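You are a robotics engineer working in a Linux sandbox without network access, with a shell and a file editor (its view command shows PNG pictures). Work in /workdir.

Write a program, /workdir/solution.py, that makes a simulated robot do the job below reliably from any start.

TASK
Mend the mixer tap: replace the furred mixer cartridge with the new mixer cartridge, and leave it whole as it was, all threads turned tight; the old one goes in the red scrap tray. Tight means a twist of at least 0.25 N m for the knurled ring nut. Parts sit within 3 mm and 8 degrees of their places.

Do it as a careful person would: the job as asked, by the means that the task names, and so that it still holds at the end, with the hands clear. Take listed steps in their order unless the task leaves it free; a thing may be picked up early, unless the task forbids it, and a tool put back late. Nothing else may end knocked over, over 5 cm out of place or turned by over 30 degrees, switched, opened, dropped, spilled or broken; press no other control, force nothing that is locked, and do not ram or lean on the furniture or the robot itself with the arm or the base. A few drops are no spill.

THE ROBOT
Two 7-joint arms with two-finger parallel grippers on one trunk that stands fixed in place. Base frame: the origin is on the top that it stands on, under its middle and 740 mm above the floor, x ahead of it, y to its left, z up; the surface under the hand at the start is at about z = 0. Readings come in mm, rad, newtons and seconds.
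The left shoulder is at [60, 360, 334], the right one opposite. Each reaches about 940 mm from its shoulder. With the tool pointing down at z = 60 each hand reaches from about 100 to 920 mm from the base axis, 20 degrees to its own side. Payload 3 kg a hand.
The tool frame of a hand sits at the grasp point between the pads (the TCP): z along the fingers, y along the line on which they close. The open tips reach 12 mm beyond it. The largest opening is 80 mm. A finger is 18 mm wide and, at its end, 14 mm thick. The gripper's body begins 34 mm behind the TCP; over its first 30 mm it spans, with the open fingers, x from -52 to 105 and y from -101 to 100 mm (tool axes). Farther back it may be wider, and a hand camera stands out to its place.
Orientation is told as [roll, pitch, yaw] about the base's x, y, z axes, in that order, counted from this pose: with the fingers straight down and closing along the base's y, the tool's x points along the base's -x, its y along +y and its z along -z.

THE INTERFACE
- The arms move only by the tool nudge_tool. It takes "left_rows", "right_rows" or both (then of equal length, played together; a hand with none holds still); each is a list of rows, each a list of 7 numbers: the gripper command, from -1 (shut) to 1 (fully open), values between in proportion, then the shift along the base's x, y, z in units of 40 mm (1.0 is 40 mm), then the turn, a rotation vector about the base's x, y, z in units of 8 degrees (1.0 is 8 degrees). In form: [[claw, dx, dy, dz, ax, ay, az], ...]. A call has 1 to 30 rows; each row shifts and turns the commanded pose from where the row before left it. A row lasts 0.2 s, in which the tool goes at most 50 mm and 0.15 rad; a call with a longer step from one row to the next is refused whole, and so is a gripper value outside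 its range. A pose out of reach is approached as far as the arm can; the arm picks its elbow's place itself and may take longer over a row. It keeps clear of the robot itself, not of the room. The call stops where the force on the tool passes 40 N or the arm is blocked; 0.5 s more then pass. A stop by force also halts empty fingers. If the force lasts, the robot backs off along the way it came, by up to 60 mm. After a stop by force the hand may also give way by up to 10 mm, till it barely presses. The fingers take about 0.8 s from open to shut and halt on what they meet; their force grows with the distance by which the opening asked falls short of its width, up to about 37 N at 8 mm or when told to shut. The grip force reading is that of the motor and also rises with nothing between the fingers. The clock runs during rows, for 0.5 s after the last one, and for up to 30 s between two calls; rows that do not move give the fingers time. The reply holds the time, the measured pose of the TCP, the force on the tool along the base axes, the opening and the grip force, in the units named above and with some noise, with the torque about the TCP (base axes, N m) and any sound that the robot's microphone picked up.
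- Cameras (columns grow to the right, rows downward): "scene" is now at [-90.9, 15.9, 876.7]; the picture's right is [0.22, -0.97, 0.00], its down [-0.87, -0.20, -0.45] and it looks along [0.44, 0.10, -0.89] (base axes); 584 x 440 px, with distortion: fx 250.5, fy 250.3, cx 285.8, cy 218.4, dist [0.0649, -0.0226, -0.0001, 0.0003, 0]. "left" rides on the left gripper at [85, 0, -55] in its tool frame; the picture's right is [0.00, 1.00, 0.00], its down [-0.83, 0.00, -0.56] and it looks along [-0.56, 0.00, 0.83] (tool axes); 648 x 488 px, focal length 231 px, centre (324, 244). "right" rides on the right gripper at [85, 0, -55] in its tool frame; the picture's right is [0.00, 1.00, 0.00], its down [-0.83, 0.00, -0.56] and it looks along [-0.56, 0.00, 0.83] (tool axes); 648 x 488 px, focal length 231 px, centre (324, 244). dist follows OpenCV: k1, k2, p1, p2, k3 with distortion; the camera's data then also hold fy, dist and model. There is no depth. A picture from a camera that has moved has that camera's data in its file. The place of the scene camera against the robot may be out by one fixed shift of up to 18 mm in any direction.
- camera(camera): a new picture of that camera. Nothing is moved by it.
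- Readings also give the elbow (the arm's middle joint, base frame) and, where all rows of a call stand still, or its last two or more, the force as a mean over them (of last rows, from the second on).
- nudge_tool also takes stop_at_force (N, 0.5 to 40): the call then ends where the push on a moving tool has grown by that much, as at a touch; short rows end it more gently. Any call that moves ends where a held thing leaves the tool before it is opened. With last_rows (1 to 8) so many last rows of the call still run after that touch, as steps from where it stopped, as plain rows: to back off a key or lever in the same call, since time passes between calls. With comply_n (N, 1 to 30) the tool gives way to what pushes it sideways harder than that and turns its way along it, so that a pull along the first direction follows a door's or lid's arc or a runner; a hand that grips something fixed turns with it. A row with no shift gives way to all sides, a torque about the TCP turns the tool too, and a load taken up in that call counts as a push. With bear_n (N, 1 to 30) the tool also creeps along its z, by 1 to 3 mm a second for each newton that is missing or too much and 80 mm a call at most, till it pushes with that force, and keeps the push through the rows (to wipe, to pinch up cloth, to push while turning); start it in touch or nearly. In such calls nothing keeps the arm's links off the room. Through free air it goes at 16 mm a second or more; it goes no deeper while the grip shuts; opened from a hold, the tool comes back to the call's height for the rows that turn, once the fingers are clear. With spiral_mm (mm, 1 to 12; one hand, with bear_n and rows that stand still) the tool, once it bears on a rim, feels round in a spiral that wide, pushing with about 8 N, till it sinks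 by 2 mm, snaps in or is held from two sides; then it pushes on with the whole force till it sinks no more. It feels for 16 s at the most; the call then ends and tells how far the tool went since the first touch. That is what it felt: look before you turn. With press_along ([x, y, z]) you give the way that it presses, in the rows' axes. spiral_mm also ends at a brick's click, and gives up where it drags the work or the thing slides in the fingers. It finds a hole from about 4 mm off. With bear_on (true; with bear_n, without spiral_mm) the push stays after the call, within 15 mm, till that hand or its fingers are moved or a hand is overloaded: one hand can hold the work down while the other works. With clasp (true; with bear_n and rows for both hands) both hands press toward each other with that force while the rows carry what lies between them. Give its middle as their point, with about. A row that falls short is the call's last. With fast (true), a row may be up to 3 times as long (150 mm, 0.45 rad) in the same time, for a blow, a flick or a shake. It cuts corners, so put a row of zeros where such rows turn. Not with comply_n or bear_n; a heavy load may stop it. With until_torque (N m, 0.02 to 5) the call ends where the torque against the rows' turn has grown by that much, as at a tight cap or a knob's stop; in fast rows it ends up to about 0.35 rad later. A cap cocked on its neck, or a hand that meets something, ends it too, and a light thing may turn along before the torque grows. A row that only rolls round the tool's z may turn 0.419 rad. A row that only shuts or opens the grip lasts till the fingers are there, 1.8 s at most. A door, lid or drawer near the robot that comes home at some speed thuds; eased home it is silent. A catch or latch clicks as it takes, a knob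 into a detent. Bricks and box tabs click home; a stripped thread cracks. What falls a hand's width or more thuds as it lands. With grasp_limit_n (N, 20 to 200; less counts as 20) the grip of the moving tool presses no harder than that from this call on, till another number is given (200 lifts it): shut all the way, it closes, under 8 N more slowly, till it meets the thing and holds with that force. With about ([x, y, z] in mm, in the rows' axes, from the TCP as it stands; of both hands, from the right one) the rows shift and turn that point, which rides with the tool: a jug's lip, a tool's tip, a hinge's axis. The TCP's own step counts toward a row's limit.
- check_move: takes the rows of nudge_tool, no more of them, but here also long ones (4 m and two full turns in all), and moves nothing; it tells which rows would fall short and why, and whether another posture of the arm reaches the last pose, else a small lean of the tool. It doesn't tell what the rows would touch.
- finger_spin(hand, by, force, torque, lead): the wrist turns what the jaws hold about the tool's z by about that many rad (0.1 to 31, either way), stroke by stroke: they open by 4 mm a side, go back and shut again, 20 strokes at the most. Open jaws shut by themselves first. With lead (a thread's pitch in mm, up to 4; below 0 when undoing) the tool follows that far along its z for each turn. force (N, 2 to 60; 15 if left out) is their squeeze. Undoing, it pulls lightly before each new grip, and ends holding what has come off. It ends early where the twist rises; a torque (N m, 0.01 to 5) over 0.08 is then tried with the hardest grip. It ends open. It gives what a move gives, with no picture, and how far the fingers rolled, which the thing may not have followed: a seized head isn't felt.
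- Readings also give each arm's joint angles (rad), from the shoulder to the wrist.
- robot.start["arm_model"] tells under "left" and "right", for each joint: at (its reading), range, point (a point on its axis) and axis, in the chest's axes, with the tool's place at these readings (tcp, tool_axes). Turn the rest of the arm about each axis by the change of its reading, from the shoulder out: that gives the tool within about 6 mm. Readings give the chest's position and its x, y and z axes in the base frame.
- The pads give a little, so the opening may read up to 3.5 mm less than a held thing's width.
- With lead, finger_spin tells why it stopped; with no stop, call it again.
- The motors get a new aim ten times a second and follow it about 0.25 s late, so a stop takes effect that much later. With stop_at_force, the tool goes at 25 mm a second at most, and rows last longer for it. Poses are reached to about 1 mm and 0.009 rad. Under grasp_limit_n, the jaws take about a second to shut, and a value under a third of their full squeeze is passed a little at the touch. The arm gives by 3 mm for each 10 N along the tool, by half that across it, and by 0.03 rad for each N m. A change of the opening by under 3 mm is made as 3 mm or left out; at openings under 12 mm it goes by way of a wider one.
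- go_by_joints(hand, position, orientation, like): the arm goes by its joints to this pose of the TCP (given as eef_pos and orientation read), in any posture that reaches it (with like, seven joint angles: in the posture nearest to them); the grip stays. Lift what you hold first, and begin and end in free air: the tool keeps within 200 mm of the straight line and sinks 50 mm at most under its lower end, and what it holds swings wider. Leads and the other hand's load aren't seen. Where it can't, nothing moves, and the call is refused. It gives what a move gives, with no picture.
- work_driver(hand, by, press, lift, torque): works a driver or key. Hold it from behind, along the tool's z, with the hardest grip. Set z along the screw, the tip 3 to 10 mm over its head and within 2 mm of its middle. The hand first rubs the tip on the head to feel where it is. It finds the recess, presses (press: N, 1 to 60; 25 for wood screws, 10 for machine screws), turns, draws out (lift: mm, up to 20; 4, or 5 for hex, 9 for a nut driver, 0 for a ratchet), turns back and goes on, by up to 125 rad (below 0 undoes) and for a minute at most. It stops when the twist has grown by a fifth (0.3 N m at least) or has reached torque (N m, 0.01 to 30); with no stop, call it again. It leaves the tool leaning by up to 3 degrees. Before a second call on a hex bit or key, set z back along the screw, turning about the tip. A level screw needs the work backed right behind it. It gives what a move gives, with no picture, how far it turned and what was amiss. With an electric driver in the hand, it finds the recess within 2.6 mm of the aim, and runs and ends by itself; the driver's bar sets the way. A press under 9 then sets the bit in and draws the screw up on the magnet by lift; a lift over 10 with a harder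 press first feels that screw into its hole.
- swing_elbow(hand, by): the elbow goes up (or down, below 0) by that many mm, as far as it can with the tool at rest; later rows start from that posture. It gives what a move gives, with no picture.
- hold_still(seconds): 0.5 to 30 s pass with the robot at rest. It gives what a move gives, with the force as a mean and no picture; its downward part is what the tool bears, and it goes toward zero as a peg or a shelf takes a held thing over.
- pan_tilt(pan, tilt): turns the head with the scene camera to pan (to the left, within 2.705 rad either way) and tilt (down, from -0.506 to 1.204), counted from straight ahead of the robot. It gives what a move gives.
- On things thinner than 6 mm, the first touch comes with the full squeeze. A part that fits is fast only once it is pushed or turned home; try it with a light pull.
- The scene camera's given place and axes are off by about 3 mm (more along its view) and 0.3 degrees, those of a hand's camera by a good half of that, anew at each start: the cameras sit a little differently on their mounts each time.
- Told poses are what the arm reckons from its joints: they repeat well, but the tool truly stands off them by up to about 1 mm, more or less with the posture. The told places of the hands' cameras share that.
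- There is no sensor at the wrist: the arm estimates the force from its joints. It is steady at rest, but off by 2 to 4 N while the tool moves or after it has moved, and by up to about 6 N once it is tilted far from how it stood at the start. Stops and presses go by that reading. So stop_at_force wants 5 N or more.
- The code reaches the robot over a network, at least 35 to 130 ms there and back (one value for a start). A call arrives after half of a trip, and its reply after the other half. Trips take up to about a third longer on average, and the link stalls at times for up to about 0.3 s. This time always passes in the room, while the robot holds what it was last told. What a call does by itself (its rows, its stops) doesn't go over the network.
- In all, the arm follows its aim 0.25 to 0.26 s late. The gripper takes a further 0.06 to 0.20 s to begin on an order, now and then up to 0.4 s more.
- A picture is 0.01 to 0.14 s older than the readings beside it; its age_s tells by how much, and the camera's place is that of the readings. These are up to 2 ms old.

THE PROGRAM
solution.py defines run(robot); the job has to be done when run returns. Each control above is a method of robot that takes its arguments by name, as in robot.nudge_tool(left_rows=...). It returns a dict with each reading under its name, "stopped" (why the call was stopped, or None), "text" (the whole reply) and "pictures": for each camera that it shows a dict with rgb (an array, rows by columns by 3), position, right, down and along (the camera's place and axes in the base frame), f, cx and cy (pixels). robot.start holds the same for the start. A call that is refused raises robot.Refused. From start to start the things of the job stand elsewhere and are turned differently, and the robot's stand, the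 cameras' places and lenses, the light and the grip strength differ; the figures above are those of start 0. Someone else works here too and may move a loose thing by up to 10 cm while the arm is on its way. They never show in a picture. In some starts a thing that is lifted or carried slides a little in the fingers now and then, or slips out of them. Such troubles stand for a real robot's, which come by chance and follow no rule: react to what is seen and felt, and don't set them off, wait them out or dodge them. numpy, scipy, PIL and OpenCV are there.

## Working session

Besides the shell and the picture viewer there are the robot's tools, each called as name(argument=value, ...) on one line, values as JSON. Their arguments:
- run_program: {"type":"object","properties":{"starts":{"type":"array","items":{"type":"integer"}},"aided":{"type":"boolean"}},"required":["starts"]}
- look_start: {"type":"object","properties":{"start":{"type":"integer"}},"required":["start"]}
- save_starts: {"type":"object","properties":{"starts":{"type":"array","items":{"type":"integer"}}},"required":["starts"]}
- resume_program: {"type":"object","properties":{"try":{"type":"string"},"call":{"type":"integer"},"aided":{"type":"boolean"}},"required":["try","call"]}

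Start 0 reads:
t: 0.0
left_eef_pos: [408.7, 467.9, 395.7]
left_orientation: [0.0, 0.002, 0.0]
left_contact_force: [0.0, 0.0, 0.0]
left_moment: [0.0, 0.0, 0.0]
left_grip_width: 80.0
left_finger_force: 0.0
left_joint angles: [-0.234, -0.613, -0.054, 2.489, -0.033, 1.265, -0.269]
left_elbow: [-52.0, 338.2, 640.0]
right_eef_pos: [485.2, 11.5, 338.6]
right_orientation: [0.0, 0.0, 0.0]
right_contact_force: [0.0, 0.0, 0.0]
right_moment: [0.0, 0.0, 0.0]
right_grip_width: 80.0
right_finger_force: 0.0
right_joint angles: [0.632, 0.045, 0.087, 1.997, -0.005, 1.1, 0.721]
right_elbow: [134.1, -297.2, 646.0]
chest position: [-0.1, 0.0, 333.9]
chest axes: [[1.0, 0.0, 0.0], [0.0, 1.0, 0.0], [0.0, 0.0, 1.0]]
head pan, tilt: [0.227, 1.105]
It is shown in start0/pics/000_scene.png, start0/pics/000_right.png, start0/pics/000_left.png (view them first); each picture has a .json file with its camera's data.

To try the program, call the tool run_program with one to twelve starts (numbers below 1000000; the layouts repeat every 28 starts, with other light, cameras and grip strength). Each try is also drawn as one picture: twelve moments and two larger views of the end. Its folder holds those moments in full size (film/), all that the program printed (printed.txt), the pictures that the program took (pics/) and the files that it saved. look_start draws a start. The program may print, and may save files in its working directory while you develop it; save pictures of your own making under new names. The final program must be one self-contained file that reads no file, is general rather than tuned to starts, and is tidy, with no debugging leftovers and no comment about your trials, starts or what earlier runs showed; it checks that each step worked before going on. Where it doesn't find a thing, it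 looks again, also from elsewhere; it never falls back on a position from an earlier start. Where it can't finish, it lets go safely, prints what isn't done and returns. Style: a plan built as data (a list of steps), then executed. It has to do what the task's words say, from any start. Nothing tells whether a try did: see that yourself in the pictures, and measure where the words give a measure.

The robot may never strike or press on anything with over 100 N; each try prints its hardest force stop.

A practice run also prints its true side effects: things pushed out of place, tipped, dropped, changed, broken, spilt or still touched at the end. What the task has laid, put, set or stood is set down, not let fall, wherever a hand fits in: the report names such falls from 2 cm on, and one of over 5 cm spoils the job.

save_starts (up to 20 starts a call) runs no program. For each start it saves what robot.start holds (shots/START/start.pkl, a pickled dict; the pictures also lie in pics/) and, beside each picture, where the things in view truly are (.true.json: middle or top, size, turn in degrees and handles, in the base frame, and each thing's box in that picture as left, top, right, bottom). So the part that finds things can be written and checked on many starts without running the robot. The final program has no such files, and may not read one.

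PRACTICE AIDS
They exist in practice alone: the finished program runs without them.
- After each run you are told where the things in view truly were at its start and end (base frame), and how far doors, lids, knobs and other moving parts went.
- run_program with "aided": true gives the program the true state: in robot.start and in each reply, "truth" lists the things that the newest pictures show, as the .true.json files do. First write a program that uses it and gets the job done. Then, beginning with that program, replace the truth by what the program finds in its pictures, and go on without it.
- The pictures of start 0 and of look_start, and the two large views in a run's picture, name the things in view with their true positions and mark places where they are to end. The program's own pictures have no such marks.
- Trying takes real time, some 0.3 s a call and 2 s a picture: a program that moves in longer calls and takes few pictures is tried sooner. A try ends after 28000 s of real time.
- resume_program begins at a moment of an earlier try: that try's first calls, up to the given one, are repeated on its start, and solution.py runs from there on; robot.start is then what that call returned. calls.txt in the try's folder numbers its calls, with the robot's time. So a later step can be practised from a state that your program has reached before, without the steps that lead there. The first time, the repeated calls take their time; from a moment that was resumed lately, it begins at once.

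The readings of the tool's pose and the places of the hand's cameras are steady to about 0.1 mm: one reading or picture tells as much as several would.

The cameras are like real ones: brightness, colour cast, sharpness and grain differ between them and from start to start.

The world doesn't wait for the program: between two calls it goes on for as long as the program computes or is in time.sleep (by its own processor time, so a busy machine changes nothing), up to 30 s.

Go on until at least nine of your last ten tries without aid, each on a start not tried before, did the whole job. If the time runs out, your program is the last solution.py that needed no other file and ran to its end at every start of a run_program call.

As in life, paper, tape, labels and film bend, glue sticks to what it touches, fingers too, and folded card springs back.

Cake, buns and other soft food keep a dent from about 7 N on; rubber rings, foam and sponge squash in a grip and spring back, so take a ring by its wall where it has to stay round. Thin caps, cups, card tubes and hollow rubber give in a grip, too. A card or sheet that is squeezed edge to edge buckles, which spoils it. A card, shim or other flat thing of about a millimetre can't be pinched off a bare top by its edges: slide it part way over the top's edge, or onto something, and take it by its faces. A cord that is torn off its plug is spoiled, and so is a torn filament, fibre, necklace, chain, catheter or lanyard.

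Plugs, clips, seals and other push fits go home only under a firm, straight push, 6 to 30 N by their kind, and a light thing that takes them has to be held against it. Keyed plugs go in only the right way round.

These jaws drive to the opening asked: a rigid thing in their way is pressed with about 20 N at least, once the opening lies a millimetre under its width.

```bash
cd /workdir; ls -laR . | head -50; cat start0/pics/*.json; nproc; python3 -V
```

```text
.:
total 16
drwxr-xr-x  4 agent agent 4096 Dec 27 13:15 .
drwxr-xr-x 22 root  root  4096 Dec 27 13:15 ..
drwxr-xr-x  2 agent agent 4096 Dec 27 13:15 pics
drwxr-xr-x  3 agent agent 4096 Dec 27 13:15 start0

./pics:
total 8
drwxr-xr-x 2 agent agent 4096 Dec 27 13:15 .
drwxr-xr-x 4 agent agent 4096 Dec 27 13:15 ..

./start0:
total 12
drwxr-xr-x 3 agent agent 4096 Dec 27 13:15 .
drwxr-xr-x 4 agent agent 4096 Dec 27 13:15 ..
drwxr-xr-x 2 agent agent 4096 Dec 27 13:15 pics

./start0/pics:
total 1268
drwxr-xr-x 2 agent agent   4096 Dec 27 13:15 .
drwxr-xr-x 3 agent agent   4096 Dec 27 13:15 ..
-rw-r--r-- 1 agent agent    191 Jan  1  1970 000_left.json
-rw-r--r-- 1 agent agent 362207 Jan  1  1970 000_left.png
-rw-r--r-- 1 agent agent    191 Jan  1  1970 000_right.json
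-rw-r--r-- 1 agent agent 516043 Jan  1  1970 000_right.png
-rw-r--r-- 1 agent agent    272 Jan  1  1970 000_scene.json
-rw-r--r-- 1 agent agent 394290 Jan  1  1970 000_scene.png
{"position": [325.1, 468.1, 451.3], "right": [0.0003, 1.0, 0.001], "down": [0.8274, -0.0009, 0.5617], "along": [0.5617, 0.0008, -0.8274], "f": 231.0, "cx": 324.0, "cy": 244.0, "age_s": 0.017}{"position": [399.9, 11.0, 391.9], "right": [0.0011, 1.0, 0.0018], "down": [0.8262, -0.0019, 0.5635], "along": [0.5635, 0.0008, -0.8262], "f": 231.0, "cx": 324.0, "cy": 244.0, "age_s": 0.039}{"position": [-90.9, 15.9, 876.7], "right": [0.2246, -0.9744, 0.0], "down": [-0.8704, -0.2007, -0.4496], "along": [0.4381, 0.101, -0.8932], "f": 250.5, "cx": 285.8, "cy": 218.4, "fy": 250.3, "dist": [0.0649, -0.0226, -0.0001, 0.0003, 0], "model": "radial", "age_s": 0.018}2
Python 3.13.15
```

View /workdir/start0/pics/000_scene.png

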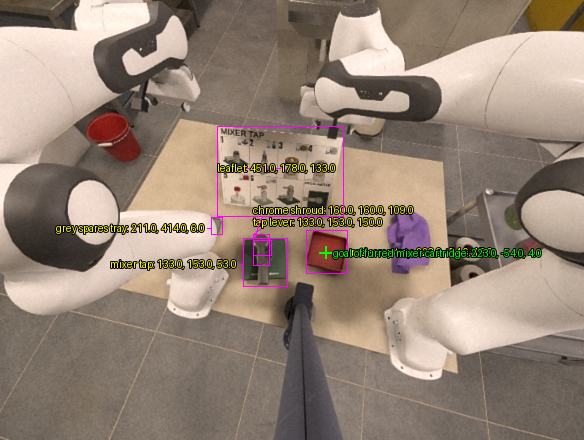

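View /workdir/start0/pics/000_right.png

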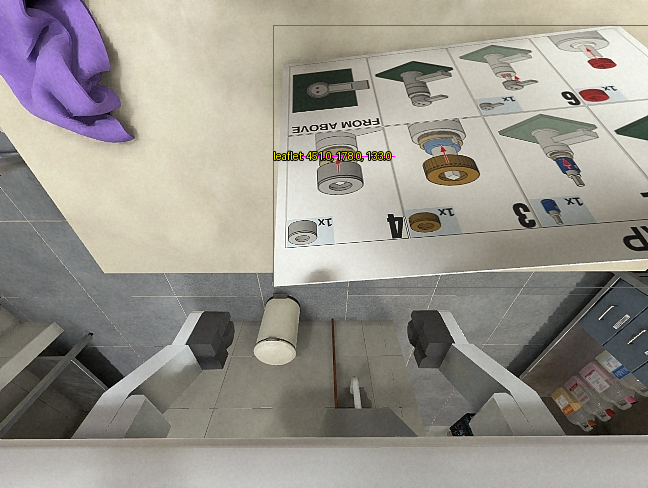

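View /workdir/start0/pics/000_left.png

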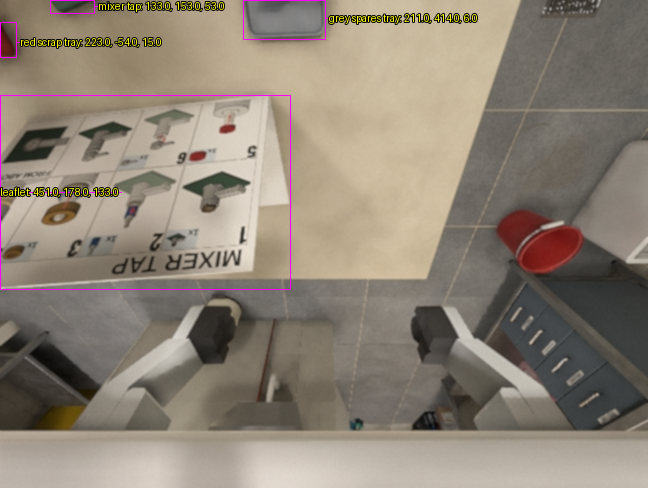

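save_starts(starts=[0,1,2,3,4,5,6,7,8,9,10,11,12,13])

```text
shots/0: start.pkl, pics/000_scene.true.json, pics/000_right.true.json, pics/000_left.true.json
shots/1: start.pkl, pics/000_scene.true.json, pics/000_right.true.json, pics/000_left.true.json
shots/2: start.pkl, pics/000_scene.true.json, pics/000_right.true.json, pics/000_left.true.json
shots/3: start.pkl, pics/000_scene.true.json, pics/000_right.true.json, pics/000_left.true.json
shots/4: start.pkl, pics/000_scene.true.json, pics/000_right.true.json, pics/000_left.true.json
shots/5: start.pkl, pics/000_scene.true.json, pics/000_right.true.json, pics/000_left.true.json
shots/6: start.pkl, pics/000_scene.true.json, pics/000_right.true.json, pics/000_left.true.json
shots/7: start.pkl, pics/000_scene.true.json, pics/000_right.true.json, pics/000_left.true.json
shots/8: start.pkl, pics/000_scene.true.json, pics/000_right.true.json, pics/000_left.true.json
shots/9: start.pkl, pics/000_scene.true.json, pics/000_right.true.json, pics/000_left.true.json
shots/10: start.pkl, pics/000_scene.true.json, pics/000_right.true.json, pics/000_left.true.json
shots/11: start.pkl, pics/000_scene.true.json, pics/000_right.true.json, pics/000_left.true.json
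shots/12: start.pkl, pics/000_scene.true.json, pics/000_right.true.json, pics/000_left.true.json
shots/13: start.pkl, pics/000_scene.true.json, pics/000_right.true.json, pics/000_left.true.json
```

look_start(start=1)

```text
t: 0.0
left_eef_pos: [382.9, 561.3, 402.9]
left_orientation: [0.0, 0.002, -0.004]
left_contact_force: [0.0, 0.0, 0.0]
left_moment: [0.0, 0.0, 0.0]
left_grip_width: 80.1
left_finger_force: 0.2
left_joint angles: [-0.492, -0.564, -0.054, 2.435, -0.031, 1.271, -0.532]
left_elbow: [-29.2, 317.0, 645.1]
right_eef_pos: [556.8, 55.8, 366.2]
right_orientation: [0.0, 0.0, 0.0]
right_contact_force: [0.0, 0.0, 0.0]
right_moment: [0.0, 0.0, 0.0]
right_grip_width: 80.1
right_finger_force: 0.1
right_joint angles: [0.592, 0.29, 0.122, 1.597, -0.037, 1.257, 0.719]
right_elbow: [195.0, -258.0, 613.0]
chest position: [-0.1, -0.1, 334.0]
chest axes: [[1.0, -0.0002, 0.0], [0.0002, 1.0, 0.0], [0.0, 0.0, 1.0]]
head pan, tilt: [0.257, 1.22]
pictures: runs/002_start1/pics/000_scene.png, runs/002_start1/pics/000_right.png, runs/002_start1/pics/000_left.png
```

save_starts(starts=[14,15,16,17,18,19,20,21,22,23,24,25,26,27])

```text
shots/14: start.pkl, pics/000_scene.true.json, pics/000_right.true.json, pics/000_left.true.json
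shots/15: start.pkl, pics/000_scene.true.json, pics/000_right.true.json, pics/000_left.true.json
shots/16: start.pkl, pics/000_scene.true.json, pics/000_right.true.json, pics/000_left.true.json
shots/17: start.pkl, pics/000_scene.true.json, pics/000_right.true.json, pics/000_left.true.json
shots/18: start.pkl, pics/000_scene.true.json, pics/000_right.true.json, pics/000_left.true.json
shots/19: start.pkl, pics/000_scene.true.json, pics/000_right.true.json, pics/000_left.true.json
shots/20: start.pkl, pics/000_scene.true.json, pics/000_right.true.json, pics/000_left.true.json
shots/21: start.pkl, pics/000_scene.true.json, pics/000_right.true.json, pics/000_left.true.json
shots/22: start.pkl, pics/000_scene.true.json, pics/000_right.true.json, pics/000_left.true.json
shots/23: start.pkl, pics/000_scene.true.json, pics/000_right.true.json, pics/000_left.true.json
shots/24: start.pkl, pics/000_scene.true.json, pics/000_right.true.json, pics/000_left.true.json
shots/25: start.pkl, pics/000_scene.true.json, pics/000_right.true.json, pics/000_left.true.json
shots/26: start.pkl, pics/000_scene.true.json, pics/000_right.true.json, pics/000_left.true.json
shots/27: start.pkl, pics/000_scene.true.json, pics/000_right.true.json, pics/000_left.true.json
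```

```bash
cd /workdir; ls shots/0 shots/0/pics; cat shots/0/pics/*.true.json; python3 -c "
import pickle
d=pickle.load(open('shots/0/start.pkl','rb'))
for k,v in d.items():
    if k=='pictures':
        for c,p in v.items(): print(c,{a:(b if a!='rgb' else b.shape) for a,b in p.items()})
    else: print(k,repr(v))
"
```

```text
shots/0:
pics
start.pkl

shots/0/pics:
000_left.json
000_left.png
000_left.true.json
000_right.json
000_right.png
000_right.true.json
000_scene.json
000_scene.png
000_scene.true.json
{"time_s": 0.0, "things": [{"name": "mixer tap", "centre": [133.0, 153.0, 53.0], "size": [150.0, 185.0, 105.0], "yaw": -75.0, "tilt": 0, "foot_top_z": [0.0, 105.0], "box": [50, 0, 94, 13]}, {"name": "tap lever", "centre": [133.0, 153.0, 150.0], "size": [48.0, 104.0, 36.0], "yaw": -75.0, "tilt": 3, "foot_top_z": [130.0, 170.0]}, {"name": "chrome shroud", "centre": [160.0, 160.0, 109.0], "size": [55.0, 55.0, 31.0], "yaw": -75.0, "tilt": 0, "foot_top_z": [93.0, 124.0]}, {"name": "red scrap tray", "top": [223.0, -54.0, 4.0], "size": [118.0, 118.0], "yaw": -92.0}, {"name": "leaflet", "centre": [451.0, 178.0, 133.0], "size": [420.0, 193.0, 265.0], "yaw": -85.0, "tilt": 0, "foot_top_z": [0.0, 265.0], "box": [0, 95, 290, 289]}, {"name": "red scrap tray", "centre": [223.0, -54.0, 15.0], "size": [130.0, 130.0, 30.0], "yaw": -92.0, "tilt": 0, "foot_top_z": [0.0, 30.0], "box": [0, 22, 16, 57]}, {"name": "grey spares tray", "centre": [211.0, 414.0, 6.0], "size": [110.0, 110.0, 12.0], "yaw": -89.0, "tilt": 0, "foot_top_z": [0.0, 12.0], "box": [243, 0, 325, 39]}]}{"time_s": 0.0, "things": [{"name": "mixer tap", "centre": [133.0, 153.0, 53.0], "size": [150.0, 185.0, 105.0], "yaw": -75.0, "tilt": 0, "foot_top_z": [0.0, 105.0]}, {"name": "tap lever", "centre": [133.0, 153.0, 150.0],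 "size": [48.0, 104.0, 36.0], "yaw": -75.0, "tilt": 3, "foot_top_z": [130.0, 170.0]}, {"name": "chrome shroud", "centre": [160.0, 160.0, 109.0], "size": [55.0, 55.0, 31.0], "yaw": -75.0, "tilt": 0, "foot_top_z": [93.0, 124.0]}, {"name": "red scrap tray", "top": [223.0, -54.0, 4.0], "size": [118.0, 118.0], "yaw": -92.0}, {"name": "leaflet", "centre": [451.0, 178.0, 133.0], "size": [420.0, 193.0, 265.0], "yaw": -85.0, "tilt": 0, "foot_top_z": [0.0, 265.0], "box": [273, 25, 648, 287]}, {"name": "red scrap tray", "centre": [223.0, -54.0, 15.0], "size": [130.0, 130.0, 30.0], "yaw": -92.0, "tilt": 0, "foot_top_z": [0.0, 30.0]}, {"name": "grey spares tray", "centre": [211.0, 414.0, 6.0], "size": [110.0, 110.0, 12.0], "yaw": -89.0, "tilt": 0, "foot_top_z": [0.0, 12.0]}]}{"time_s": 0.0, "things": [{"name": "mixer tap", "centre": [133.0, 153.0, 53.0], "size": [150.0, 185.0, 105.0], "yaw": -75.0, "tilt": 0, "foot_top_z": [0.0, 105.0], "box": [243, 238, 287, 286]}, {"name": "tap lever", "centre": [133.0, 153.0, 150.0], "size": [48.0, 104.0, 36.0], "yaw": -75.0, "tilt": 3, "foot_top_z": [130.0, 170.0], "box": [253, 234, 269, 265]}, {"name": "chrome shroud", "centre": [160.0, 160.0, 109.0], "size": [55.0, 55.0, 31.0], "yaw": -75.0, "tilt": 0, "foot_top_z": [93.0, 124.0], "box": [253, 240, 271, 255]}, {"name": "red scrap tray", "top": [223.0, -54.0, 4.0], "size": [118.0, 118.0], "yaw": -92.0}, {"name": "leaflet", "centre": [451.0, 178.0, 133.0], "size": [420.0, 193.0, 265.0], "yaw": -85.0, "tilt": 0, "foot_top_z": [0.0, 265.0], "box": [217, 126, 343, 216]}, {"name": "red scrap tray", "centre": [223.0, -54.0, 15.0], "size": [130.0, 130.0, 30.0], "yaw": -92.0, "tilt": 0, "foot_top_z": [0.0, 30.0], "box": [306, 230, 347, 273]}, {"name": "grey spares tray", "centre": [211.0, 414.0, 6.0], "size":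 [110.0, 110.0, 12.0], "yaw": -89.0, "tilt": 0, "foot_top_z": [0.0, 12.0], "box": [211, 217, 222, 234]}]}stopped None
text 't: 0.0\nleft_eef_pos: [408.7, 467.9, 395.7]\nleft_orientation: [0.0, 0.002, 0.0]\nleft_contact_force: [0.0, 0.0, 0.0]\nleft_moment: [0.0, 0.0, 0.0]\nleft_grip_width: 80.0\nleft_finger_force: 0.0\nleft_joint angles: [-0.234, -0.613, -0.054, 2.489, -0.033, 1.265, -0.269]\nleft_elbow: [-52.0, 338.2, 640.0]\nright_eef_pos: [485.2, 11.5, 338.6]\nright_orientation: [0.0, 0.0, 0.0]\nright_contact_force: [0.0, 0.0, 0.0]\nright_moment: [0.0, 0.0, 0.0]\nright_grip_width: 80.0\nright_finger_force: 0.0\nright_joint angles: [0.632, 0.045, 0.087, 1.997, -0.005, 1.1, 0.721]\nright_elbow: [134.1, -297.2, 646.0]\nchest position: [-0.1, 0.0, 333.9]\nchest axes: [[1.0, 0.0, 0.0], [0.0, 1.0, 0.0], [0.0, 0.0, 1.0]]\nhead pan, tilt: [0.227, 1.105]'
t 0.0
left_eef_pos [408.7, 467.9, 395.7]
left_orientation [0.0, 0.002, 0.0]
left_contact_force [0.0, 0.0, 0.0]
left_moment [0.0, 0.0, 0.0]
left_grip_width 80.0
left_finger_force 0.0
left_joint angles [-0.234, -0.613, -0.054, 2.489, -0.033, 1.265, -0.269]
left_elbow [-52.0, 338.2, 640.0]
right_eef_pos [485.2, 11.5, 338.6]
right_orientation [0.0, 0.0, 0.0]
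right_contact_force [0.0, 0.0, 0.0]
right_moment [0.0, 0.0, 0.0]
right_grip_width 80.0
right_finger_force 0.0
right_joint angles [0.632, 0.045, 0.087, 1.997, -0.005, 1.1, 0.721]
right_elbow [134.1, -297.2, 646.0]
chest position [-0.1, 0.0, 333.9]
chest axes [[1.0, 0.0, 0.0], [0.0, 1.0, 0.0], [0.0, 0.0, 1.0]]
head pan, tilt [0.227, 1.105]
scene {'position': array([-90.9,  15.9, 876.7]), 'right': array([ 0.2246, -0.9744,  0.    ]), 'down': array([-0.8704, -0.2007, -0.4496]), 'along': array([ 0.4381,  0.101 , -0.8932]), 'f': 250.5, 'cx': 285.8, 'cy': 218.4, 'fy': 250.3, 'dist': array([ 0.0649, -0.0226, -0.0001,  0.0003,  0.    ]), 'model': 'radial', 'age_s': 0.018, 'rgb': (440, 584, 3)}
right {'position': array([399.9,  11. , 391.9]), 'right': array([0.0011, 1.    , 0.0018]), 'down': array([ 0.8262, -0.0019,  0.5635]), 'along': array([ 5.635e-01,  8.000e-04, -8.262e-01]), 'f': 231.0, 'cx': 324.0, 'cy': 244.0, 'age_s': 0.039, 'rgb': (488, 648, 3)}
left {'position': array([325.1, 468.1, 451.3]), 'right': array([3.e-04, 1.e+00, 1.e-03]), 'down': array([ 0.8274, -0.0009,  0.5617]), 'along': array([ 5.617e-01,  8.000e-04, -8.274e-01]), 'f': 231.0, 'cx': 324.0, 'cy': 244.0, 'age_s': 0.017, 'rgb': (488, 648, 3)}
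arm_model {'left': {'at': [-0.23405, -0.61191, -0.05445, 2.48866, -0.03264, 1.26554, -0.26826], 'range': [[-2.86234, 2.86234], [-1.72788, 1.72788], [-2.86234, 2.86234], [0.10472, 3.03687], [-2.86234, 2.86234], [-0.57596, 3.12414], [-3.64774, 2.07694]], 'point': [[60.0, 360.0, 0.0], [60.0, 360.0, 0.0], [-116.6, 317.9, 258.7], [-52.0, 337.9, 306.0], [324.2, 444.3, 268.8], [324.2, 444.3, 268.8], [408.9, 467.7, 161.7]], 'axis': [[0.0, 0.0, -1.0], [-0.232, 0.9727, 0.0], [0.5588, 0.1333, -0.8185], [-0.275, 0.9609, -0.0313], [-0.9192, -0.2532, 0.3017], [-0.2656, 0.9641, -0.0001], [0.0012, 0.0005, 1.0]], 'slides': [False, False, False, False, False, False, False], 'tcp': [408.8, 467.6, 61.7], 'tool_axes': [[-1.0, -0.0006, 0.0012], [-0.0006, 1.0, -0.0005], [-0.0012, -0.0005, -1.0]]}, 'right': {'at': [0.63163, 0.04555, 0.08796, 1.99578, -0.00454, 1.09938, 0.72169], 'range': [[-2.86234, 2.86234], [-1.72788, 1.72788], [-2.86234, 2.86234], [0.10472, 3.03687], [-2.86234, 2.86234], [-0.57596, 3.12414], [-3.64774, 2.07694]], 'point': [[60.0, -360.0, 0.0], [60.0, -360.0, 0.0], [71.6, -351.5, 315.7], [133.6, -297.2, 312.0], [418.9, -46.7, 211.5], [418.9, -46.7, 211.5], [485.1, 11.5, 104.6]], 'axis': [[0.0, 0.0, 1.0], [-0.5905, 0.8071, 0.0], [0.0367, 0.0269, 0.999], [-0.6589, 0.7522, 0.004], [0.6693, 0.5888, -0.4532], [-0.6605, 0.7508, -0.0001], [0.0008, 0.0006, -1.0]], 'slides': [False, False, False, False, False, False, False], 'tcp': [485.2, 11.5, 4.6], 'tool_axes': [[-1.0, 0.0001, -0.0008], [0.0001, 1.0, 0.0006], [0.0008, 0.0006, -1.0]]}}
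```

```bash
cd /workdir; cat > summ.py <<'E'
import json,pickle,glob
for s in range(28):
    d=pickle.load(open(f'shots/{s}/start.pkl','rb'))
    th={}
    for c in ['scene','left','right']:
        for t in json.load(open(f'shots/{s}/pics/000_{c}.true.json'))['things']:
            if 'centre' in t: th[t['name']]=t
    print(s,'L',d['left_eef_pos'],'R',d['right_eef_pos'],d['head pan, tilt'],d['pictures']['scene']['position'],d['pictures']['scene']['rgb'].shape,d['pictures']['left']['rgb'].shape,d['pictures']['left']['f'])
    for n,t in th.items(): print('    ',n,t['centre'],t['size'],t['yaw'],t['tilt'],t['foot_top_z'])
E
python3 summ.py
python3 -c "
from PIL import Image
import pickle
for k in range(2):
    W=Image.new('RGB',(584*4,440*4))
    for i in range(14):
        s=k*14+i
        d=pickle.load(open(f'shots/{s}/start.pkl','rb'))
        W.paste(Image.fromarray(d['pictures']['scene']['rgb']),((i%4)*584,(i//4)*440))
    W.save(f'm{k}.png')
"
```

```text
0 L [408.7, 467.9, 395.7] R [485.2, 11.5, 338.6] [0.227, 1.105] [-90.9  15.9 876.7] (440, 584, 3) (488, 648, 3) 231.0
     mixer tap [133.0, 153.0, 53.0] [150.0, 185.0, 105.0] -75.0 0 [0.0, 105.0]
     tap lever [133.0, 153.0, 150.0] [48.0, 104.0, 36.0] -75.0 3 [130.0, 170.0]
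     chrome shroud [160.0, 160.0, 109.0] [55.0, 55.0, 31.0] -75.0 0 [93.0, 124.0]
     leaflet [451.0, 178.0, 133.0] [420.0, 193.0, 265.0] -85.0 0 [0.0, 265.0]
     red scrap tray [223.0, -54.0, 15.0] [130.0, 130.0, 30.0] -92.0 0 [0.0, 30.0]
     grey spares tray [211.0, 414.0, 6.0] [110.0, 110.0, 12.0] -89.0 0 [0.0, 12.0]
1 L [382.9, 561.3, 402.9] R [556.8, 55.8, 366.2] [0.257, 1.22] [-101.4   15.4  869.1] (440, 584, 3) (488, 648, 3) 231.0
     mixer tap [94.0, 178.0, 53.0] [150.0, 185.0, 105.0] -118.0 0 [0.0, 105.0]
     new mixer cartridge [219.0, 407.0, 44.0] [35.0, 38.0, 79.0] -80.0 0 [4.0, 83.0]
     tap lever [94.0, 179.0, 150.0] [48.0, 104.0, 36.0] -118.0 3 [130.0, 170.0]
     chrome shroud [119.0, 166.0, 109.0] [55.0, 55.0, 31.0] -118.0 0 [93.0, 124.0]
     leaflet [458.0, 183.0, 133.0] [420.0, 193.0, 265.0] -80.0 0 [0.0, 265.0]
2 L [322.9, 482.4, 393.7] R [478.7, 79.5, 367.3] [0.367, 1.23] [-104.4   21.4  868.5] (440, 584, 3) (488, 648, 3) 231.0
     mixer tap [107.0, 174.0, 53.0] [150.0, 185.0, 105.0] -79.0 0 [0.0, 105.0]
     new mixer cartridge [217.0, 409.0, 44.0] [35.0, 38.0, 79.0] -92.0 0 [4.0, 83.0]
     tap lever [107.0, 174.0, 150.0] [48.0, 104.0, 36.0] -79.0 3 [130.0, 170.0]
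     chrome shroud [134.0, 179.0, 109.0] [55.0, 55.0, 31.0] -79.0 0 [93.0, 124.0]
     leaflet [462.0, 284.0, 133.0] [420.0, 193.0, 265.0] -96.0 0 [0.0, 265.0]
     grey spares tray [219.0, 409.0, 6.0] [110.0, 110.0, 12.0] -92.0 0 [0.0, 12.0]
     red scrap tray [300.0, -32.0, 15.0] [130.0, 130.0, 30.0] -107.0 0 [0.0, 30.0]
3 L [433.6, 513.2, 368.1] R [481.4, 60.0, 371.3] [0.555, 1.166] [-104.3   34.6  872.6] (440, 584, 3) (488, 648, 3) 231.0
     mixer tap [83.0, 189.0, 53.0] [150.0, 185.0, 105.0] -81.0 0 [0.0, 105.0]
     new mixer cartridge [251.0, 359.0, 44.0] [35.0, 38.0, 79.0] -97.0 0 [4.0, 83.0]
     tap lever [83.0, 189.0, 150.0] [48.0, 104.0, 36.0] -81.0 3 [130.0, 170.0]
     chrome shroud [110.0, 193.0, 109.0] [55.0, 55.0, 31.0] -81.0 0 [93.0, 124.0]
     leaflet [483.0, 152.0, 133.0] [420.0, 193.0, 265.0] -77.0 0 [0.0, 265.0]
     grey spares tray [253.0, 359.0, 6.0] [110.0, 110.0, 12.0] -97.0 0 [0.0, 12.0]
4 L [557.8, 47.9, 333.0] R [428.1, -432.4, 402.9] [-0.408, 1.216] [-104.1  -24.2  869.4] (440, 584, 3) (488, 648, 3) 231.0
     mixer tap [136.0, -93.0, 53.0] [150.0, 185.0, 105.0] 42.0 0 [0.0, 105.0]
     new mixer cartridge [-119.0, -174.0, 44.0] [35.0, 38.0, 79.0] 48.0 0 [4.0, 83.0]
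     tap lever [136.0, -93.0, 150.0] [48.0, 104.0, 36.0] 42.0 3 [130.0, 170.0]
     chrome shroud [117.0, -73.0, 109.0] [55.0, 55.0, 31.0] 42.0 0 [93.0, 124.0]
5 L [361.3, 524.5, 309.4] R [593.9, 69.8, 316.4] [0.209, 1.251] [-103.6   12.   867.3] (440, 584, 3) (488, 648, 3) 231.0
     mixer tap [106.0, 169.0, 53.0] [150.0, 185.0, 105.0] -80.0 0 [0.0, 105.0]
     new mixer cartridge [216.0, 414.0, 44.0] [35.0, 38.0, 79.0] -91.0 0 [4.0, 83.0]
     tap lever [105.0, 169.0, 150.0] [48.0, 104.0, 36.0] -80.0 3 [130.0, 170.0]
     chrome shroud [133.0, 174.0, 109.0] [55.0, 55.0, 31.0] -80.0 0 [93.0, 124.0]
     leaflet [460.0, 148.0, 133.0] [420.0, 193.0, 265.0] -77.0 0 [0.0, 265.0]
     grey spares tray [218.0, 414.0, 6.0] [110.0, 110.0, 12.0] -91.0 0 [0.0, 12.0]
6 L [413.7, 529.4, 390.7] R [553.1, 89.1, 317.0] [0.307, 1.232] [-103.4   18.   868.5] (440, 584, 3) (488, 648, 3) 231.0
     mixer tap [118.0, 190.0, 53.0] [150.0, 185.0, 105.0] -90.0 0 [0.0, 105.0]
     new mixer cartridge [219.0, 414.0, 44.0] [35.0, 38.0, 79.0] -84.0 0 [4.0, 83.0]
     tap lever [118.0, 190.0, 150.0] [48.0, 104.0, 36.0] -90.0 3 [130.0, 170.0]
     chrome shroud [146.0, 190.0, 109.0] [55.0, 55.0, 31.0] -90.0 0 [93.0, 124.0]
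     leaflet [470.0, 129.0, 133.0] [420.0, 193.0, 265.0] -74.0 0 [0.0, 265.0]
     grey spares tray [221.0, 414.0, 6.0] [110.0, 110.0, 12.0] -84.0 0 [0.0, 12.0]
7 L [380.4, 436.6, 402.6] R [563.4, 77.4, 332.6] [0.372, 1.194] [-101.3   22.9  870.8] (440, 584, 3) (488, 648, 3) 231.0
     mixer tap [120.0, 180.0, 53.0] [150.0, 185.0, 105.0] -88.0 0 [0.0, 105.0]
     new mixer cartridge [256.0, 405.0, 44.0] [35.0, 38.0, 79.0] -79.0 0 [4.0, 83.0]
     tap lever [119.0, 180.0, 150.0] [48.0, 104.0, 36.0] -88.0 3 [130.0, 170.0]
     chrome shroud [147.0, 181.0, 109.0] [55.0, 55.0, 31.0] -88.0 0 [93.0, 124.0]
     leaflet [477.0, 200.0, 133.0] [420.0, 193.0, 265.0] -96.0 0 [0.0, 265.0]
     grey spares tray [258.0, 405.0, 6.0] [110.0, 110.0, 12.0] -79.0 0 [0.0, 12.0]
8 L [429.7, 515.8, 349.8] R [625.7, 55.9, 323.3] [0.374, 1.204] [-102.2   22.6  870.1] (440, 584, 3) (488, 648, 3) 231.0
     mixer tap [164.0, 140.0, 53.0] [150.0, 185.0, 105.0] -76.0 0 [0.0, 105.0]
     new mixer cartridge [248.0, 403.0, 44.0] [35.0, 38.0, 79.0] -67.0 0 [4.0, 83.0]
     tap lever [163.0, 140.0, 150.0] [48.0, 104.0, 36.0] -76.0 3 [130.0, 170.0]
     chrome shroud [191.0, 147.0, 109.0] [55.0, 55.0, 31.0] -76.0 0 [93.0, 124.0]
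     leaflet [467.0, 87.0, 133.0] [420.0, 193.0, 265.0] -80.0 0 [0.0, 265.0]
     grey spares tray [249.0, 403.0, 6.0] [110.0, 110.0, 12.0] -67.0 0 [0.0, 12.0]
9 L [461.4, 317.1, 299.6] R [574.9, -163.7, 398.6] [-0.059, 1.119] [-90.4  -4.  875.8] (440, 584, 3) (488, 648, 3) 231.0
     mixer tap [202.0, 72.0, 53.0] [150.0, 185.0, 105.0] -109.0 0 [0.0, 105.0]
     new mixer cartridge [259.0, 291.0, 44.0] [35.0, 38.0, 79.0] -79.0 0 [4.0, 83.0]
     tap lever [201.0, 73.0, 150.0] [48.0, 104.0, 36.0] -109.0 3 [130.0, 170.0]
     chrome shroud [228.0, 64.0, 109.0] [55.0, 55.0, 31.0] -109.0 0 [93.0, 124.0]
     leaflet [467.0, 129.0, 133.0] [420.0, 193.0, 265.0] -93.0 0 [0.0, 265.0]
     grey spares tray [261.0, 291.0, 6.0] [110.0, 110.0, 12.0] -79.0 0 [0.0, 12.0]
10 L [454.9, 494.2, 343.7] R [520.9, 4.9, 310.5] [0.403, 1.133] [-97.1  26.9 874.8] (440, 584, 3) (488, 648, 3) 231.0
     mixer tap [200.0, 176.0, 53.0] [150.0, 185.0, 105.0] -70.0 0 [0.0, 105.0]
     new mixer cartridge [248.0, 378.0, 44.0] [35.0, 38.0, 79.0] -66.0 0 [4.0, 83.0]
     tap lever [199.0, 176.0, 150.0] [48.0, 104.0, 36.0] -70.0 3 [130.0, 170.0]
     chrome shroud [226.0, 186.0, 109.0] [55.0, 55.0, 31.0] -70.0 0 [93.0, 124.0]
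     leaflet [488.0, 221.0, 133.0] [420.0, 193.0, 265.0] -90.0 0 [0.0, 265.0]
     grey spares tray [249.0, 379.0, 6.0] [110.0, 110.0, 12.0] -66.0 0 [0.0, 12.0]
     red scrap tray [198.0, -59.0, 15.0] [130.0, 130.0, 30.0] -128.0 0 [0.0, 30.0]
11 L [608.9, 115.6, 343.1] R [436.8, -439.8, 343.8] [-0.372, 1.098] [-93.4 -25.8 877.2] (440, 584, 3) (488, 648, 3) 231.0
     mixer tap [188.0, -117.0, 53.0] [150.0, 185.0, 105.0] 26.0 0 [0.0, 105.0]
     new mixer cartridge [-111.0, -175.0, 44.0] [35.0, 38.0, 79.0] 45.0 0 [4.0, 83.0]
     tap lever [189.0, -118.0, 150.0] [48.0, 104.0, 36.0] 26.0 3 [130.0, 170.0]
     chrome shroud [176.0, -93.0, 109.0] [55.0, 55.0, 31.0] 26.0 0 [93.0, 124.0]
12 L [378.9, 503.2, 322.8] R [480.8, 62.9, 390.7] [0.209, 1.225] [-101.2   12.5  868.9] (440, 584, 3) (488, 648, 3) 231.0
     mixer tap [141.0, 129.0, 53.0] [150.0, 185.0, 105.0] -88.0 0 [0.0, 105.0]
     new mixer cartridge [267.0, 320.0, 44.0] [35.0, 38.0, 79.0] -75.0 0 [4.0, 83.0]
     tap lever [141.0, 129.0, 150.0] [48.0, 104.0, 36.0] -88.0 3 [130.0, 170.0]
     chrome shroud [169.0, 130.0, 109.0] [55.0, 55.0, 31.0] -88.0 0 [93.0, 124.0]
     leaflet [477.0, 88.0, 133.0] [420.0, 193.0, 265.0] -85.0 0 [0.0, 265.0]
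     grey spares tray [268.0, 321.0, 6.0] [110.0, 110.0, 12.0] -75.0 0 [0.0, 12.0]
13 L [406.6, 324.6, 370.3] R [598.0, -133.5, 323.5] [0.028, 1.211] [-98.7   1.8 869.6] (440, 584, 3) (488, 648, 3) 231.0
     mixer tap [204.0, 89.0, 53.0] [150.0, 185.0, 105.0] -80.0 0 [0.0, 105.0]
     new mixer cartridge [234.0, 318.0, 44.0] [35.0, 38.0, 79.0] -110.0 0 [4.0, 83.0]
     tap lever [203.0, 89.0, 150.0] [48.0, 104.0, 36.0] -80.0 3 [130.0, 170.0]
     chrome shroud [231.0, 94.0, 109.0] [55.0, 55.0, 31.0] -80.0 0 [93.0, 124.0]
     leaflet [470.0, 184.0, 133.0] [420.0, 193.0, 265.0] -92.0 0 [0.0, 265.0]
     grey spares tray [236.0, 318.0, 6.0] [110.0, 110.0, 12.0] -110.0 0 [0.0, 12.0]
14 L [446.7, 501.8, 326.7] R [516.4, 29.1, 297.2] [0.304, 1.012] [-85.1  23.6 883.7] (440, 584, 3) (488, 648, 3) 231.0
     mixer tap [160.0, 153.0, 53.0] [150.0, 185.0, 105.0] -107.0 0 [0.0, 105.0]
     new mixer cartridge [250.0, 414.0, 44.0] [35.0, 38.0, 79.0] -103.0 0 [4.0, 83.0]
     tap lever [160.0, 153.0, 150.0] [48.0, 104.0, 36.0] -107.0 3 [130.0, 170.0]
     chrome shroud [186.0, 145.0, 109.0] [55.0, 55.0, 31.0] -107.0 0 [93.0, 124.0]
     leaflet [461.0, 269.0, 133.0] [420.0, 193.0, 265.0] -87.0 0 [0.0, 265.0]
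     red scrap tray [280.0, -52.0, 15.0] [130.0, 130.0, 30.0] -90.0 0 [0.0, 30.0]
     grey spares tray [251.0, 414.0, 6.0] [110.0, 110.0, 12.0] -103.0 0 [0.0, 12.0]
15 L [365.3, 527.1, 326.7] R [609.1, 5.1, 400.5] [0.45, 1.183] [-102.4   27.8  871.5] (440, 584, 3) (488, 648, 3) 231.0
     mixer tap [149.0, 193.0, 53.0] [150.0, 185.0, 105.0] -80.0 0 [0.0, 105.0]
     new mixer cartridge [245.0, 413.0, 44.0] [35.0, 38.0, 79.0] -89.0 0 [4.0, 83.0]
     tap lever [148.0, 193.0, 150.0] [48.0, 104.0, 36.0] -80.0 3 [130.0, 170.0]
     chrome shroud [176.0, 198.0, 109.0] [55.0, 55.0, 31.0] -80.0 0 [93.0, 124.0]
     grey spares tray [246.0, 413.0, 6.0] [110.0, 110.0, 12.0] -89.0 0 [0.0, 12.0]
     leaflet [451.0, 206.0, 133.0] [420.0, 193.0, 265.0] -83.0 0 [0.0, 265.0]
16 L [376.1, 447.4, 403.4] R [555.1, 75.0, 316.9] [0.607, 1.168] [-106.3   37.3  872.5] (440, 584, 3) (488, 648, 3) 231.0
     mixer tap [96.0, 194.0, 53.0] [150.0, 185.0, 105.0] -64.0 0 [0.0, 105.0]
     new mixer cartridge [210.0, 421.0, 44.0] [35.0, 38.0, 79.0] -89.0 0 [4.0, 83.0]
     tap lever [95.0, 194.0, 150.0] [48.0, 104.0, 36.0] -64.0 3 [130.0, 170.0]
     chrome shroud [120.0, 206.0, 109.0] [55.0, 55.0, 31.0] -64.0 0 [93.0, 124.0]
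     leaflet [460.0, 209.0, 133.0] [420.0, 193.0, 265.0] -89.0 0 [0.0, 265.0]
     grey spares tray [212.0, 421.0, 6.0] [110.0, 110.0, 12.0] -89.0 0 [0.0, 12.0]
17 L [611.0, 263.0, 360.9] R [477.3, -278.4, 376.6] [-0.049, 1.025] [-82.7  -3.7 882.6] (440, 584, 3) (488, 648, 3) 231.0
     mixer tap [418.0, -81.0, 53.0] [150.0, 185.0, 105.0] 86.0 0 [0.0, 105.0]
     new mixer cartridge [406.0, -246.0, 44.0] [35.0, 38.0, 79.0] 104.0 0 [4.0, 83.0]
     tap lever [418.0, -81.0, 150.0] [48.0, 104.0, 36.0] 86.0 3 [130.0, 170.0]
     chrome shroud [390.0, -79.0, 109.0] [55.0, 55.0, 31.0] 86.0 0 [93.0, 124.0]
     grey spares tray [404.0, -246.0, 6.0] [110.0, 110.0, 12.0] 104.0 0 [0.0, 12.0]
     red scrap tray [429.0, 203.0, 15.0] [130.0, 130.0, 30.0] 90.0 0 [0.0, 30.0]
18 L [479.4, -75.1, 392.7] R [349.7, -490.7, 373.6] [-0.377, 1.141] [-97.1 -24.9 874.1] (440, 584, 3) (488, 648, 3) 231.0
     mixer tap [92.0, -144.0, 53.0] [150.0, 185.0, 105.0] 52.0 0 [0.0, 105.0]
     new mixer cartridge [-117.0, -177.0, 44.0] [35.0, 38.0, 79.0] 33.0 0 [4.0, 83.0]
     tap lever [93.0, -145.0, 150.0] [48.0, 104.0, 36.0] 52.0 3 [130.0, 170.0]
     chrome shroud [71.0, -127.0, 109.0] [55.0, 55.0, 31.0] 52.0 0 [93.0, 124.0]
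19 L [441.3, 479.7, 398.9] R [528.7, 93.2, 362.7] [0.501, 1.203] [-105.4   29.9  870.2] (440, 584, 3) (488, 648, 3) 231.0
     mixer tap [152.0, 168.0, 53.0] [150.0, 185.0, 105.0] -52.0 0 [0.0, 105.0]
     tap lever [151.0, 168.0, 150.0] [48.0, 104.0, 36.0] -52.0 3 [130.0, 170.0]
     chrome shroud [174.0, 185.0, 109.0] [55.0, 55.0, 31.0] -52.0 0 [93.0, 124.0]
     leaflet [486.0, 171.0, 133.0] [420.0, 193.0, 265.0] -99.0 0 [0.0, 265.0]
20 L [462.6, 475.7, 331.3] R [597.7, -16.4, 346.3] [0.279, 1.07] [-89.   20.4 879.3] (440, 584, 3) (488, 648, 3) 231.0
     mixer tap [200.0, 135.0, 53.0] [150.0, 185.0, 105.0] -97.0 0 [0.0, 105.0]
     new mixer cartridge [268.0, 361.0, 44.0] [35.0, 38.0, 79.0] -59.0 0 [4.0, 83.0]
     tap lever [200.0, 135.0, 150.0] [48.0, 104.0, 36.0] -97.0 3 [130.0, 170.0]
     chrome shroud [228.0, 131.0, 109.0] [55.0, 55.0, 31.0] -97.0 0 [93.0, 124.0]
     leaflet [464.0, 125.0, 133.0] [420.0, 193.0, 265.0] -89.0 0 [0.0, 265.0]
     grey spares tray [270.0, 362.0, 6.0] [110.0, 110.0, 12.0] -59.0 0 [0.0, 12.0]
21 L [471.4, 508.4, 353.8] R [483.4, 42.8, 384.6] [0.255, 1.182] [-98.   16.2 871.5] (440, 584, 3) (488, 648, 3) 231.0
     mixer tap [204.0, 185.0, 53.0] [150.0, 185.0, 105.0] -115.0 0 [0.0, 105.0]
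     new mixer cartridge [257.0, 396.0, 44.0] [35.0, 38.0, 79.0] -98.0 0 [4.0, 83.0]
     tap lever [203.0, 185.0, 150.0] [48.0, 104.0, 36.0] -115.0 3 [130.0, 170.0]
     chrome shroud [229.0, 173.0, 109.0] [55.0, 55.0, 31.0] -115.0 0 [93.0, 124.0]
     leaflet [462.0, 311.0, 133.0] [420.0, 193.0, 265.0] -96.0 0 [0.0, 265.0]
     grey spares tray [258.0, 396.0, 6.0] [110.0, 110.0, 12.0] -98.0 0 [0.0, 12.0]
22 L [423.8, 320.6, 368.2] R [479.8, -72.5, 383.5] [0.075, 0.967] [-78.3   6.1 887.4] (440, 584, 3) (488, 648, 3) 231.0
     mixer tap [532.0, 45.0, 53.0] [150.0, 185.0, 105.0] 72.0 0 [0.0, 105.0]
     new mixer cartridge [408.0, -174.0, 44.0] [35.0, 38.0, 79.0] 81.0 0 [4.0, 83.0]
     tap lever [533.0, 45.0, 150.0] [48.0, 104.0, 36.0] 72.0 3 [130.0, 170.0]
     chrome shroud [506.0, 54.0, 109.0] [55.0, 55.0, 31.0] 72.0 0 [93.0, 124.0]
     red scrap tray [440.0, 272.0, 15.0] [130.0, 130.0, 30.0] 76.0 0 [0.0, 30.0]
     grey spares tray [406.0, -174.0, 6.0] [110.0, 110.0, 12.0] 81.0 0 [0.0, 12.0]
     leaflet [193.0, 10.0, 133.0] [420.0, 193.0, 265.0] 82.0 0 [0.0, 265.0]
23 L [311.5, 432.5, 343.5] R [552.5, -5.8, 388.0] [0.267, 1.192] [-99.1  16.8 870.9] (440, 584, 3) (488, 648, 3) 231.0
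     mixer tap [186.0, 149.0, 53.0] [150.0, 185.0, 105.0] -99.0 0 [0.0, 105.0]
     new mixer cartridge [264.0, 410.0, 44.0] [35.0, 38.0, 79.0] -105.0 0 [4.0, 83.0]
     tap lever [186.0, 149.0, 150.0] [48.0, 104.0, 36.0] -99.0 3 [130.0, 170.0]
     chrome shroud [213.0, 145.0, 109.0] [55.0, 55.0, 31.0] -99.0 0 [93.0, 124.0]
     grey spares tray [266.0, 409.0, 6.0] [110.0, 110.0, 12.0] -105.0 0 [0.0, 12.0]
     leaflet [477.0, 254.0, 133.0] [420.0, 193.0, 265.0] -84.0 0 [0.0, 265.0]
24 L [401.9, 538.1, 383.4] R [608.5, 53.4, 346.7] [0.489, 1.18] [-103.3   30.1  871.6] (440, 584, 3) (488, 648, 3) 231.0
     mixer tap [187.0, 129.0, 53.0] [150.0, 185.0, 105.0] -99.0 0 [0.0, 105.0]
     new mixer cartridge [248.0, 401.0, 44.0] [35.0, 38.0, 79.0] -116.0 0 [4.0, 83.0]
     tap lever [186.0, 129.0, 150.0] [48.0, 104.0, 36.0] -99.0 3 [130.0, 170.0]
     chrome shroud [214.0, 125.0, 109.0] [55.0, 55.0, 31.0] -99.0 0 [93.0, 124.0]
     leaflet [474.0, 155.0, 133.0] [420.0, 193.0, 265.0] -81.0 0 [0.0, 265.0]
     grey spares tray [249.0, 401.0, 6.0] [110.0, 110.0, 12.0] -116.0 0 [0.0, 12.0]
25 L [454.9, 494.8, 301.7] R [518.2, 91.4, 367.4] [0.246, 1.143] [-94.6  16.5 874.1] (440, 584, 3) (488, 648, 3) 231.0
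     mixer tap [160.0, 175.0, 53.0] [150.0, 185.0, 105.0] -57.0 0 [0.0, 105.0]
     tap lever [159.0, 174.0, 150.0] [48.0, 104.0, 36.0] -57.0 3 [130.0, 170.0]
     chrome shroud [183.0, 190.0, 109.0] [55.0, 55.0, 31.0] -57.0 0 [93.0, 124.0]
     leaflet [461.0, 306.0, 133.0] [420.0, 193.0, 265.0] -98.0 0 [0.0, 265.0]
     grey spares tray [259.0, 414.0, 6.0] [110.0, 110.0, 12.0] -92.0 0 [0.0, 12.0]
26 L [338.5, 450.8, 349.9] R [543.0, 73.0, 352.4] [0.323, 1.222] [-102.8   19.2  869. ] (440, 584, 3) (488, 648, 3) 231.0
     mixer tap [120.0, 181.0, 53.0] [150.0, 185.0, 105.0] -94.0 0 [0.0, 105.0]
     new mixer cartridge [245.0, 405.0, 44.0] [35.0, 38.0, 79.0] -91.0 0 [4.0, 83.0]
     tap lever [119.0, 181.0, 150.0] [48.0, 104.0, 36.0] -94.0 3 [130.0, 170.0]
     chrome shroud [147.0, 180.0, 109.0] [55.0, 55.0, 31.0] -94.0 0 [93.0, 124.0]
     leaflet [460.0, 231.0, 133.0] [420.0, 193.0, 265.0] -77.0 0 [0.0, 265.0]
     grey spares tray [246.0, 405.0, 6.0] [110.0, 110.0, 12.0] -91.0 0 [0.0, 12.0]
27 L [475.0, 414.1, 333.2] R [621.5, -26.4, 359.7] [-0.005, 1.18] [-9.580e+01 -3.000e-01  8.717e+02] (440, 584, 3) (488, 648, 3) 231.0
     mixer tap [208.0, 108.0, 53.0] [150.0, 185.0, 105.0] -108.0 0 [0.0, 105.0]
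     new mixer cartridge [213.0, 312.0, 44.0] [35.0, 38.0, 79.0] -98.0 0 [4.0, 83.0]
     tap lever [208.0, 108.0, 150.0] [48.0, 104.0, 36.0] -108.0 3 [130.0, 170.0]
     chrome shroud [234.0, 99.0, 109.0] [55.0, 55.0, 31.0] -108.0 0 [93.0, 124.0]
     leaflet [445.0, 109.0, 133.0] [420.0, 193.0, 265.0] -88.0 0 [0.0, 265.0]
     grey spares tray [215.0, 312.0, 6.0] [110.0, 110.0, 12.0] -98.0 0 [0.0, 12.0]
```

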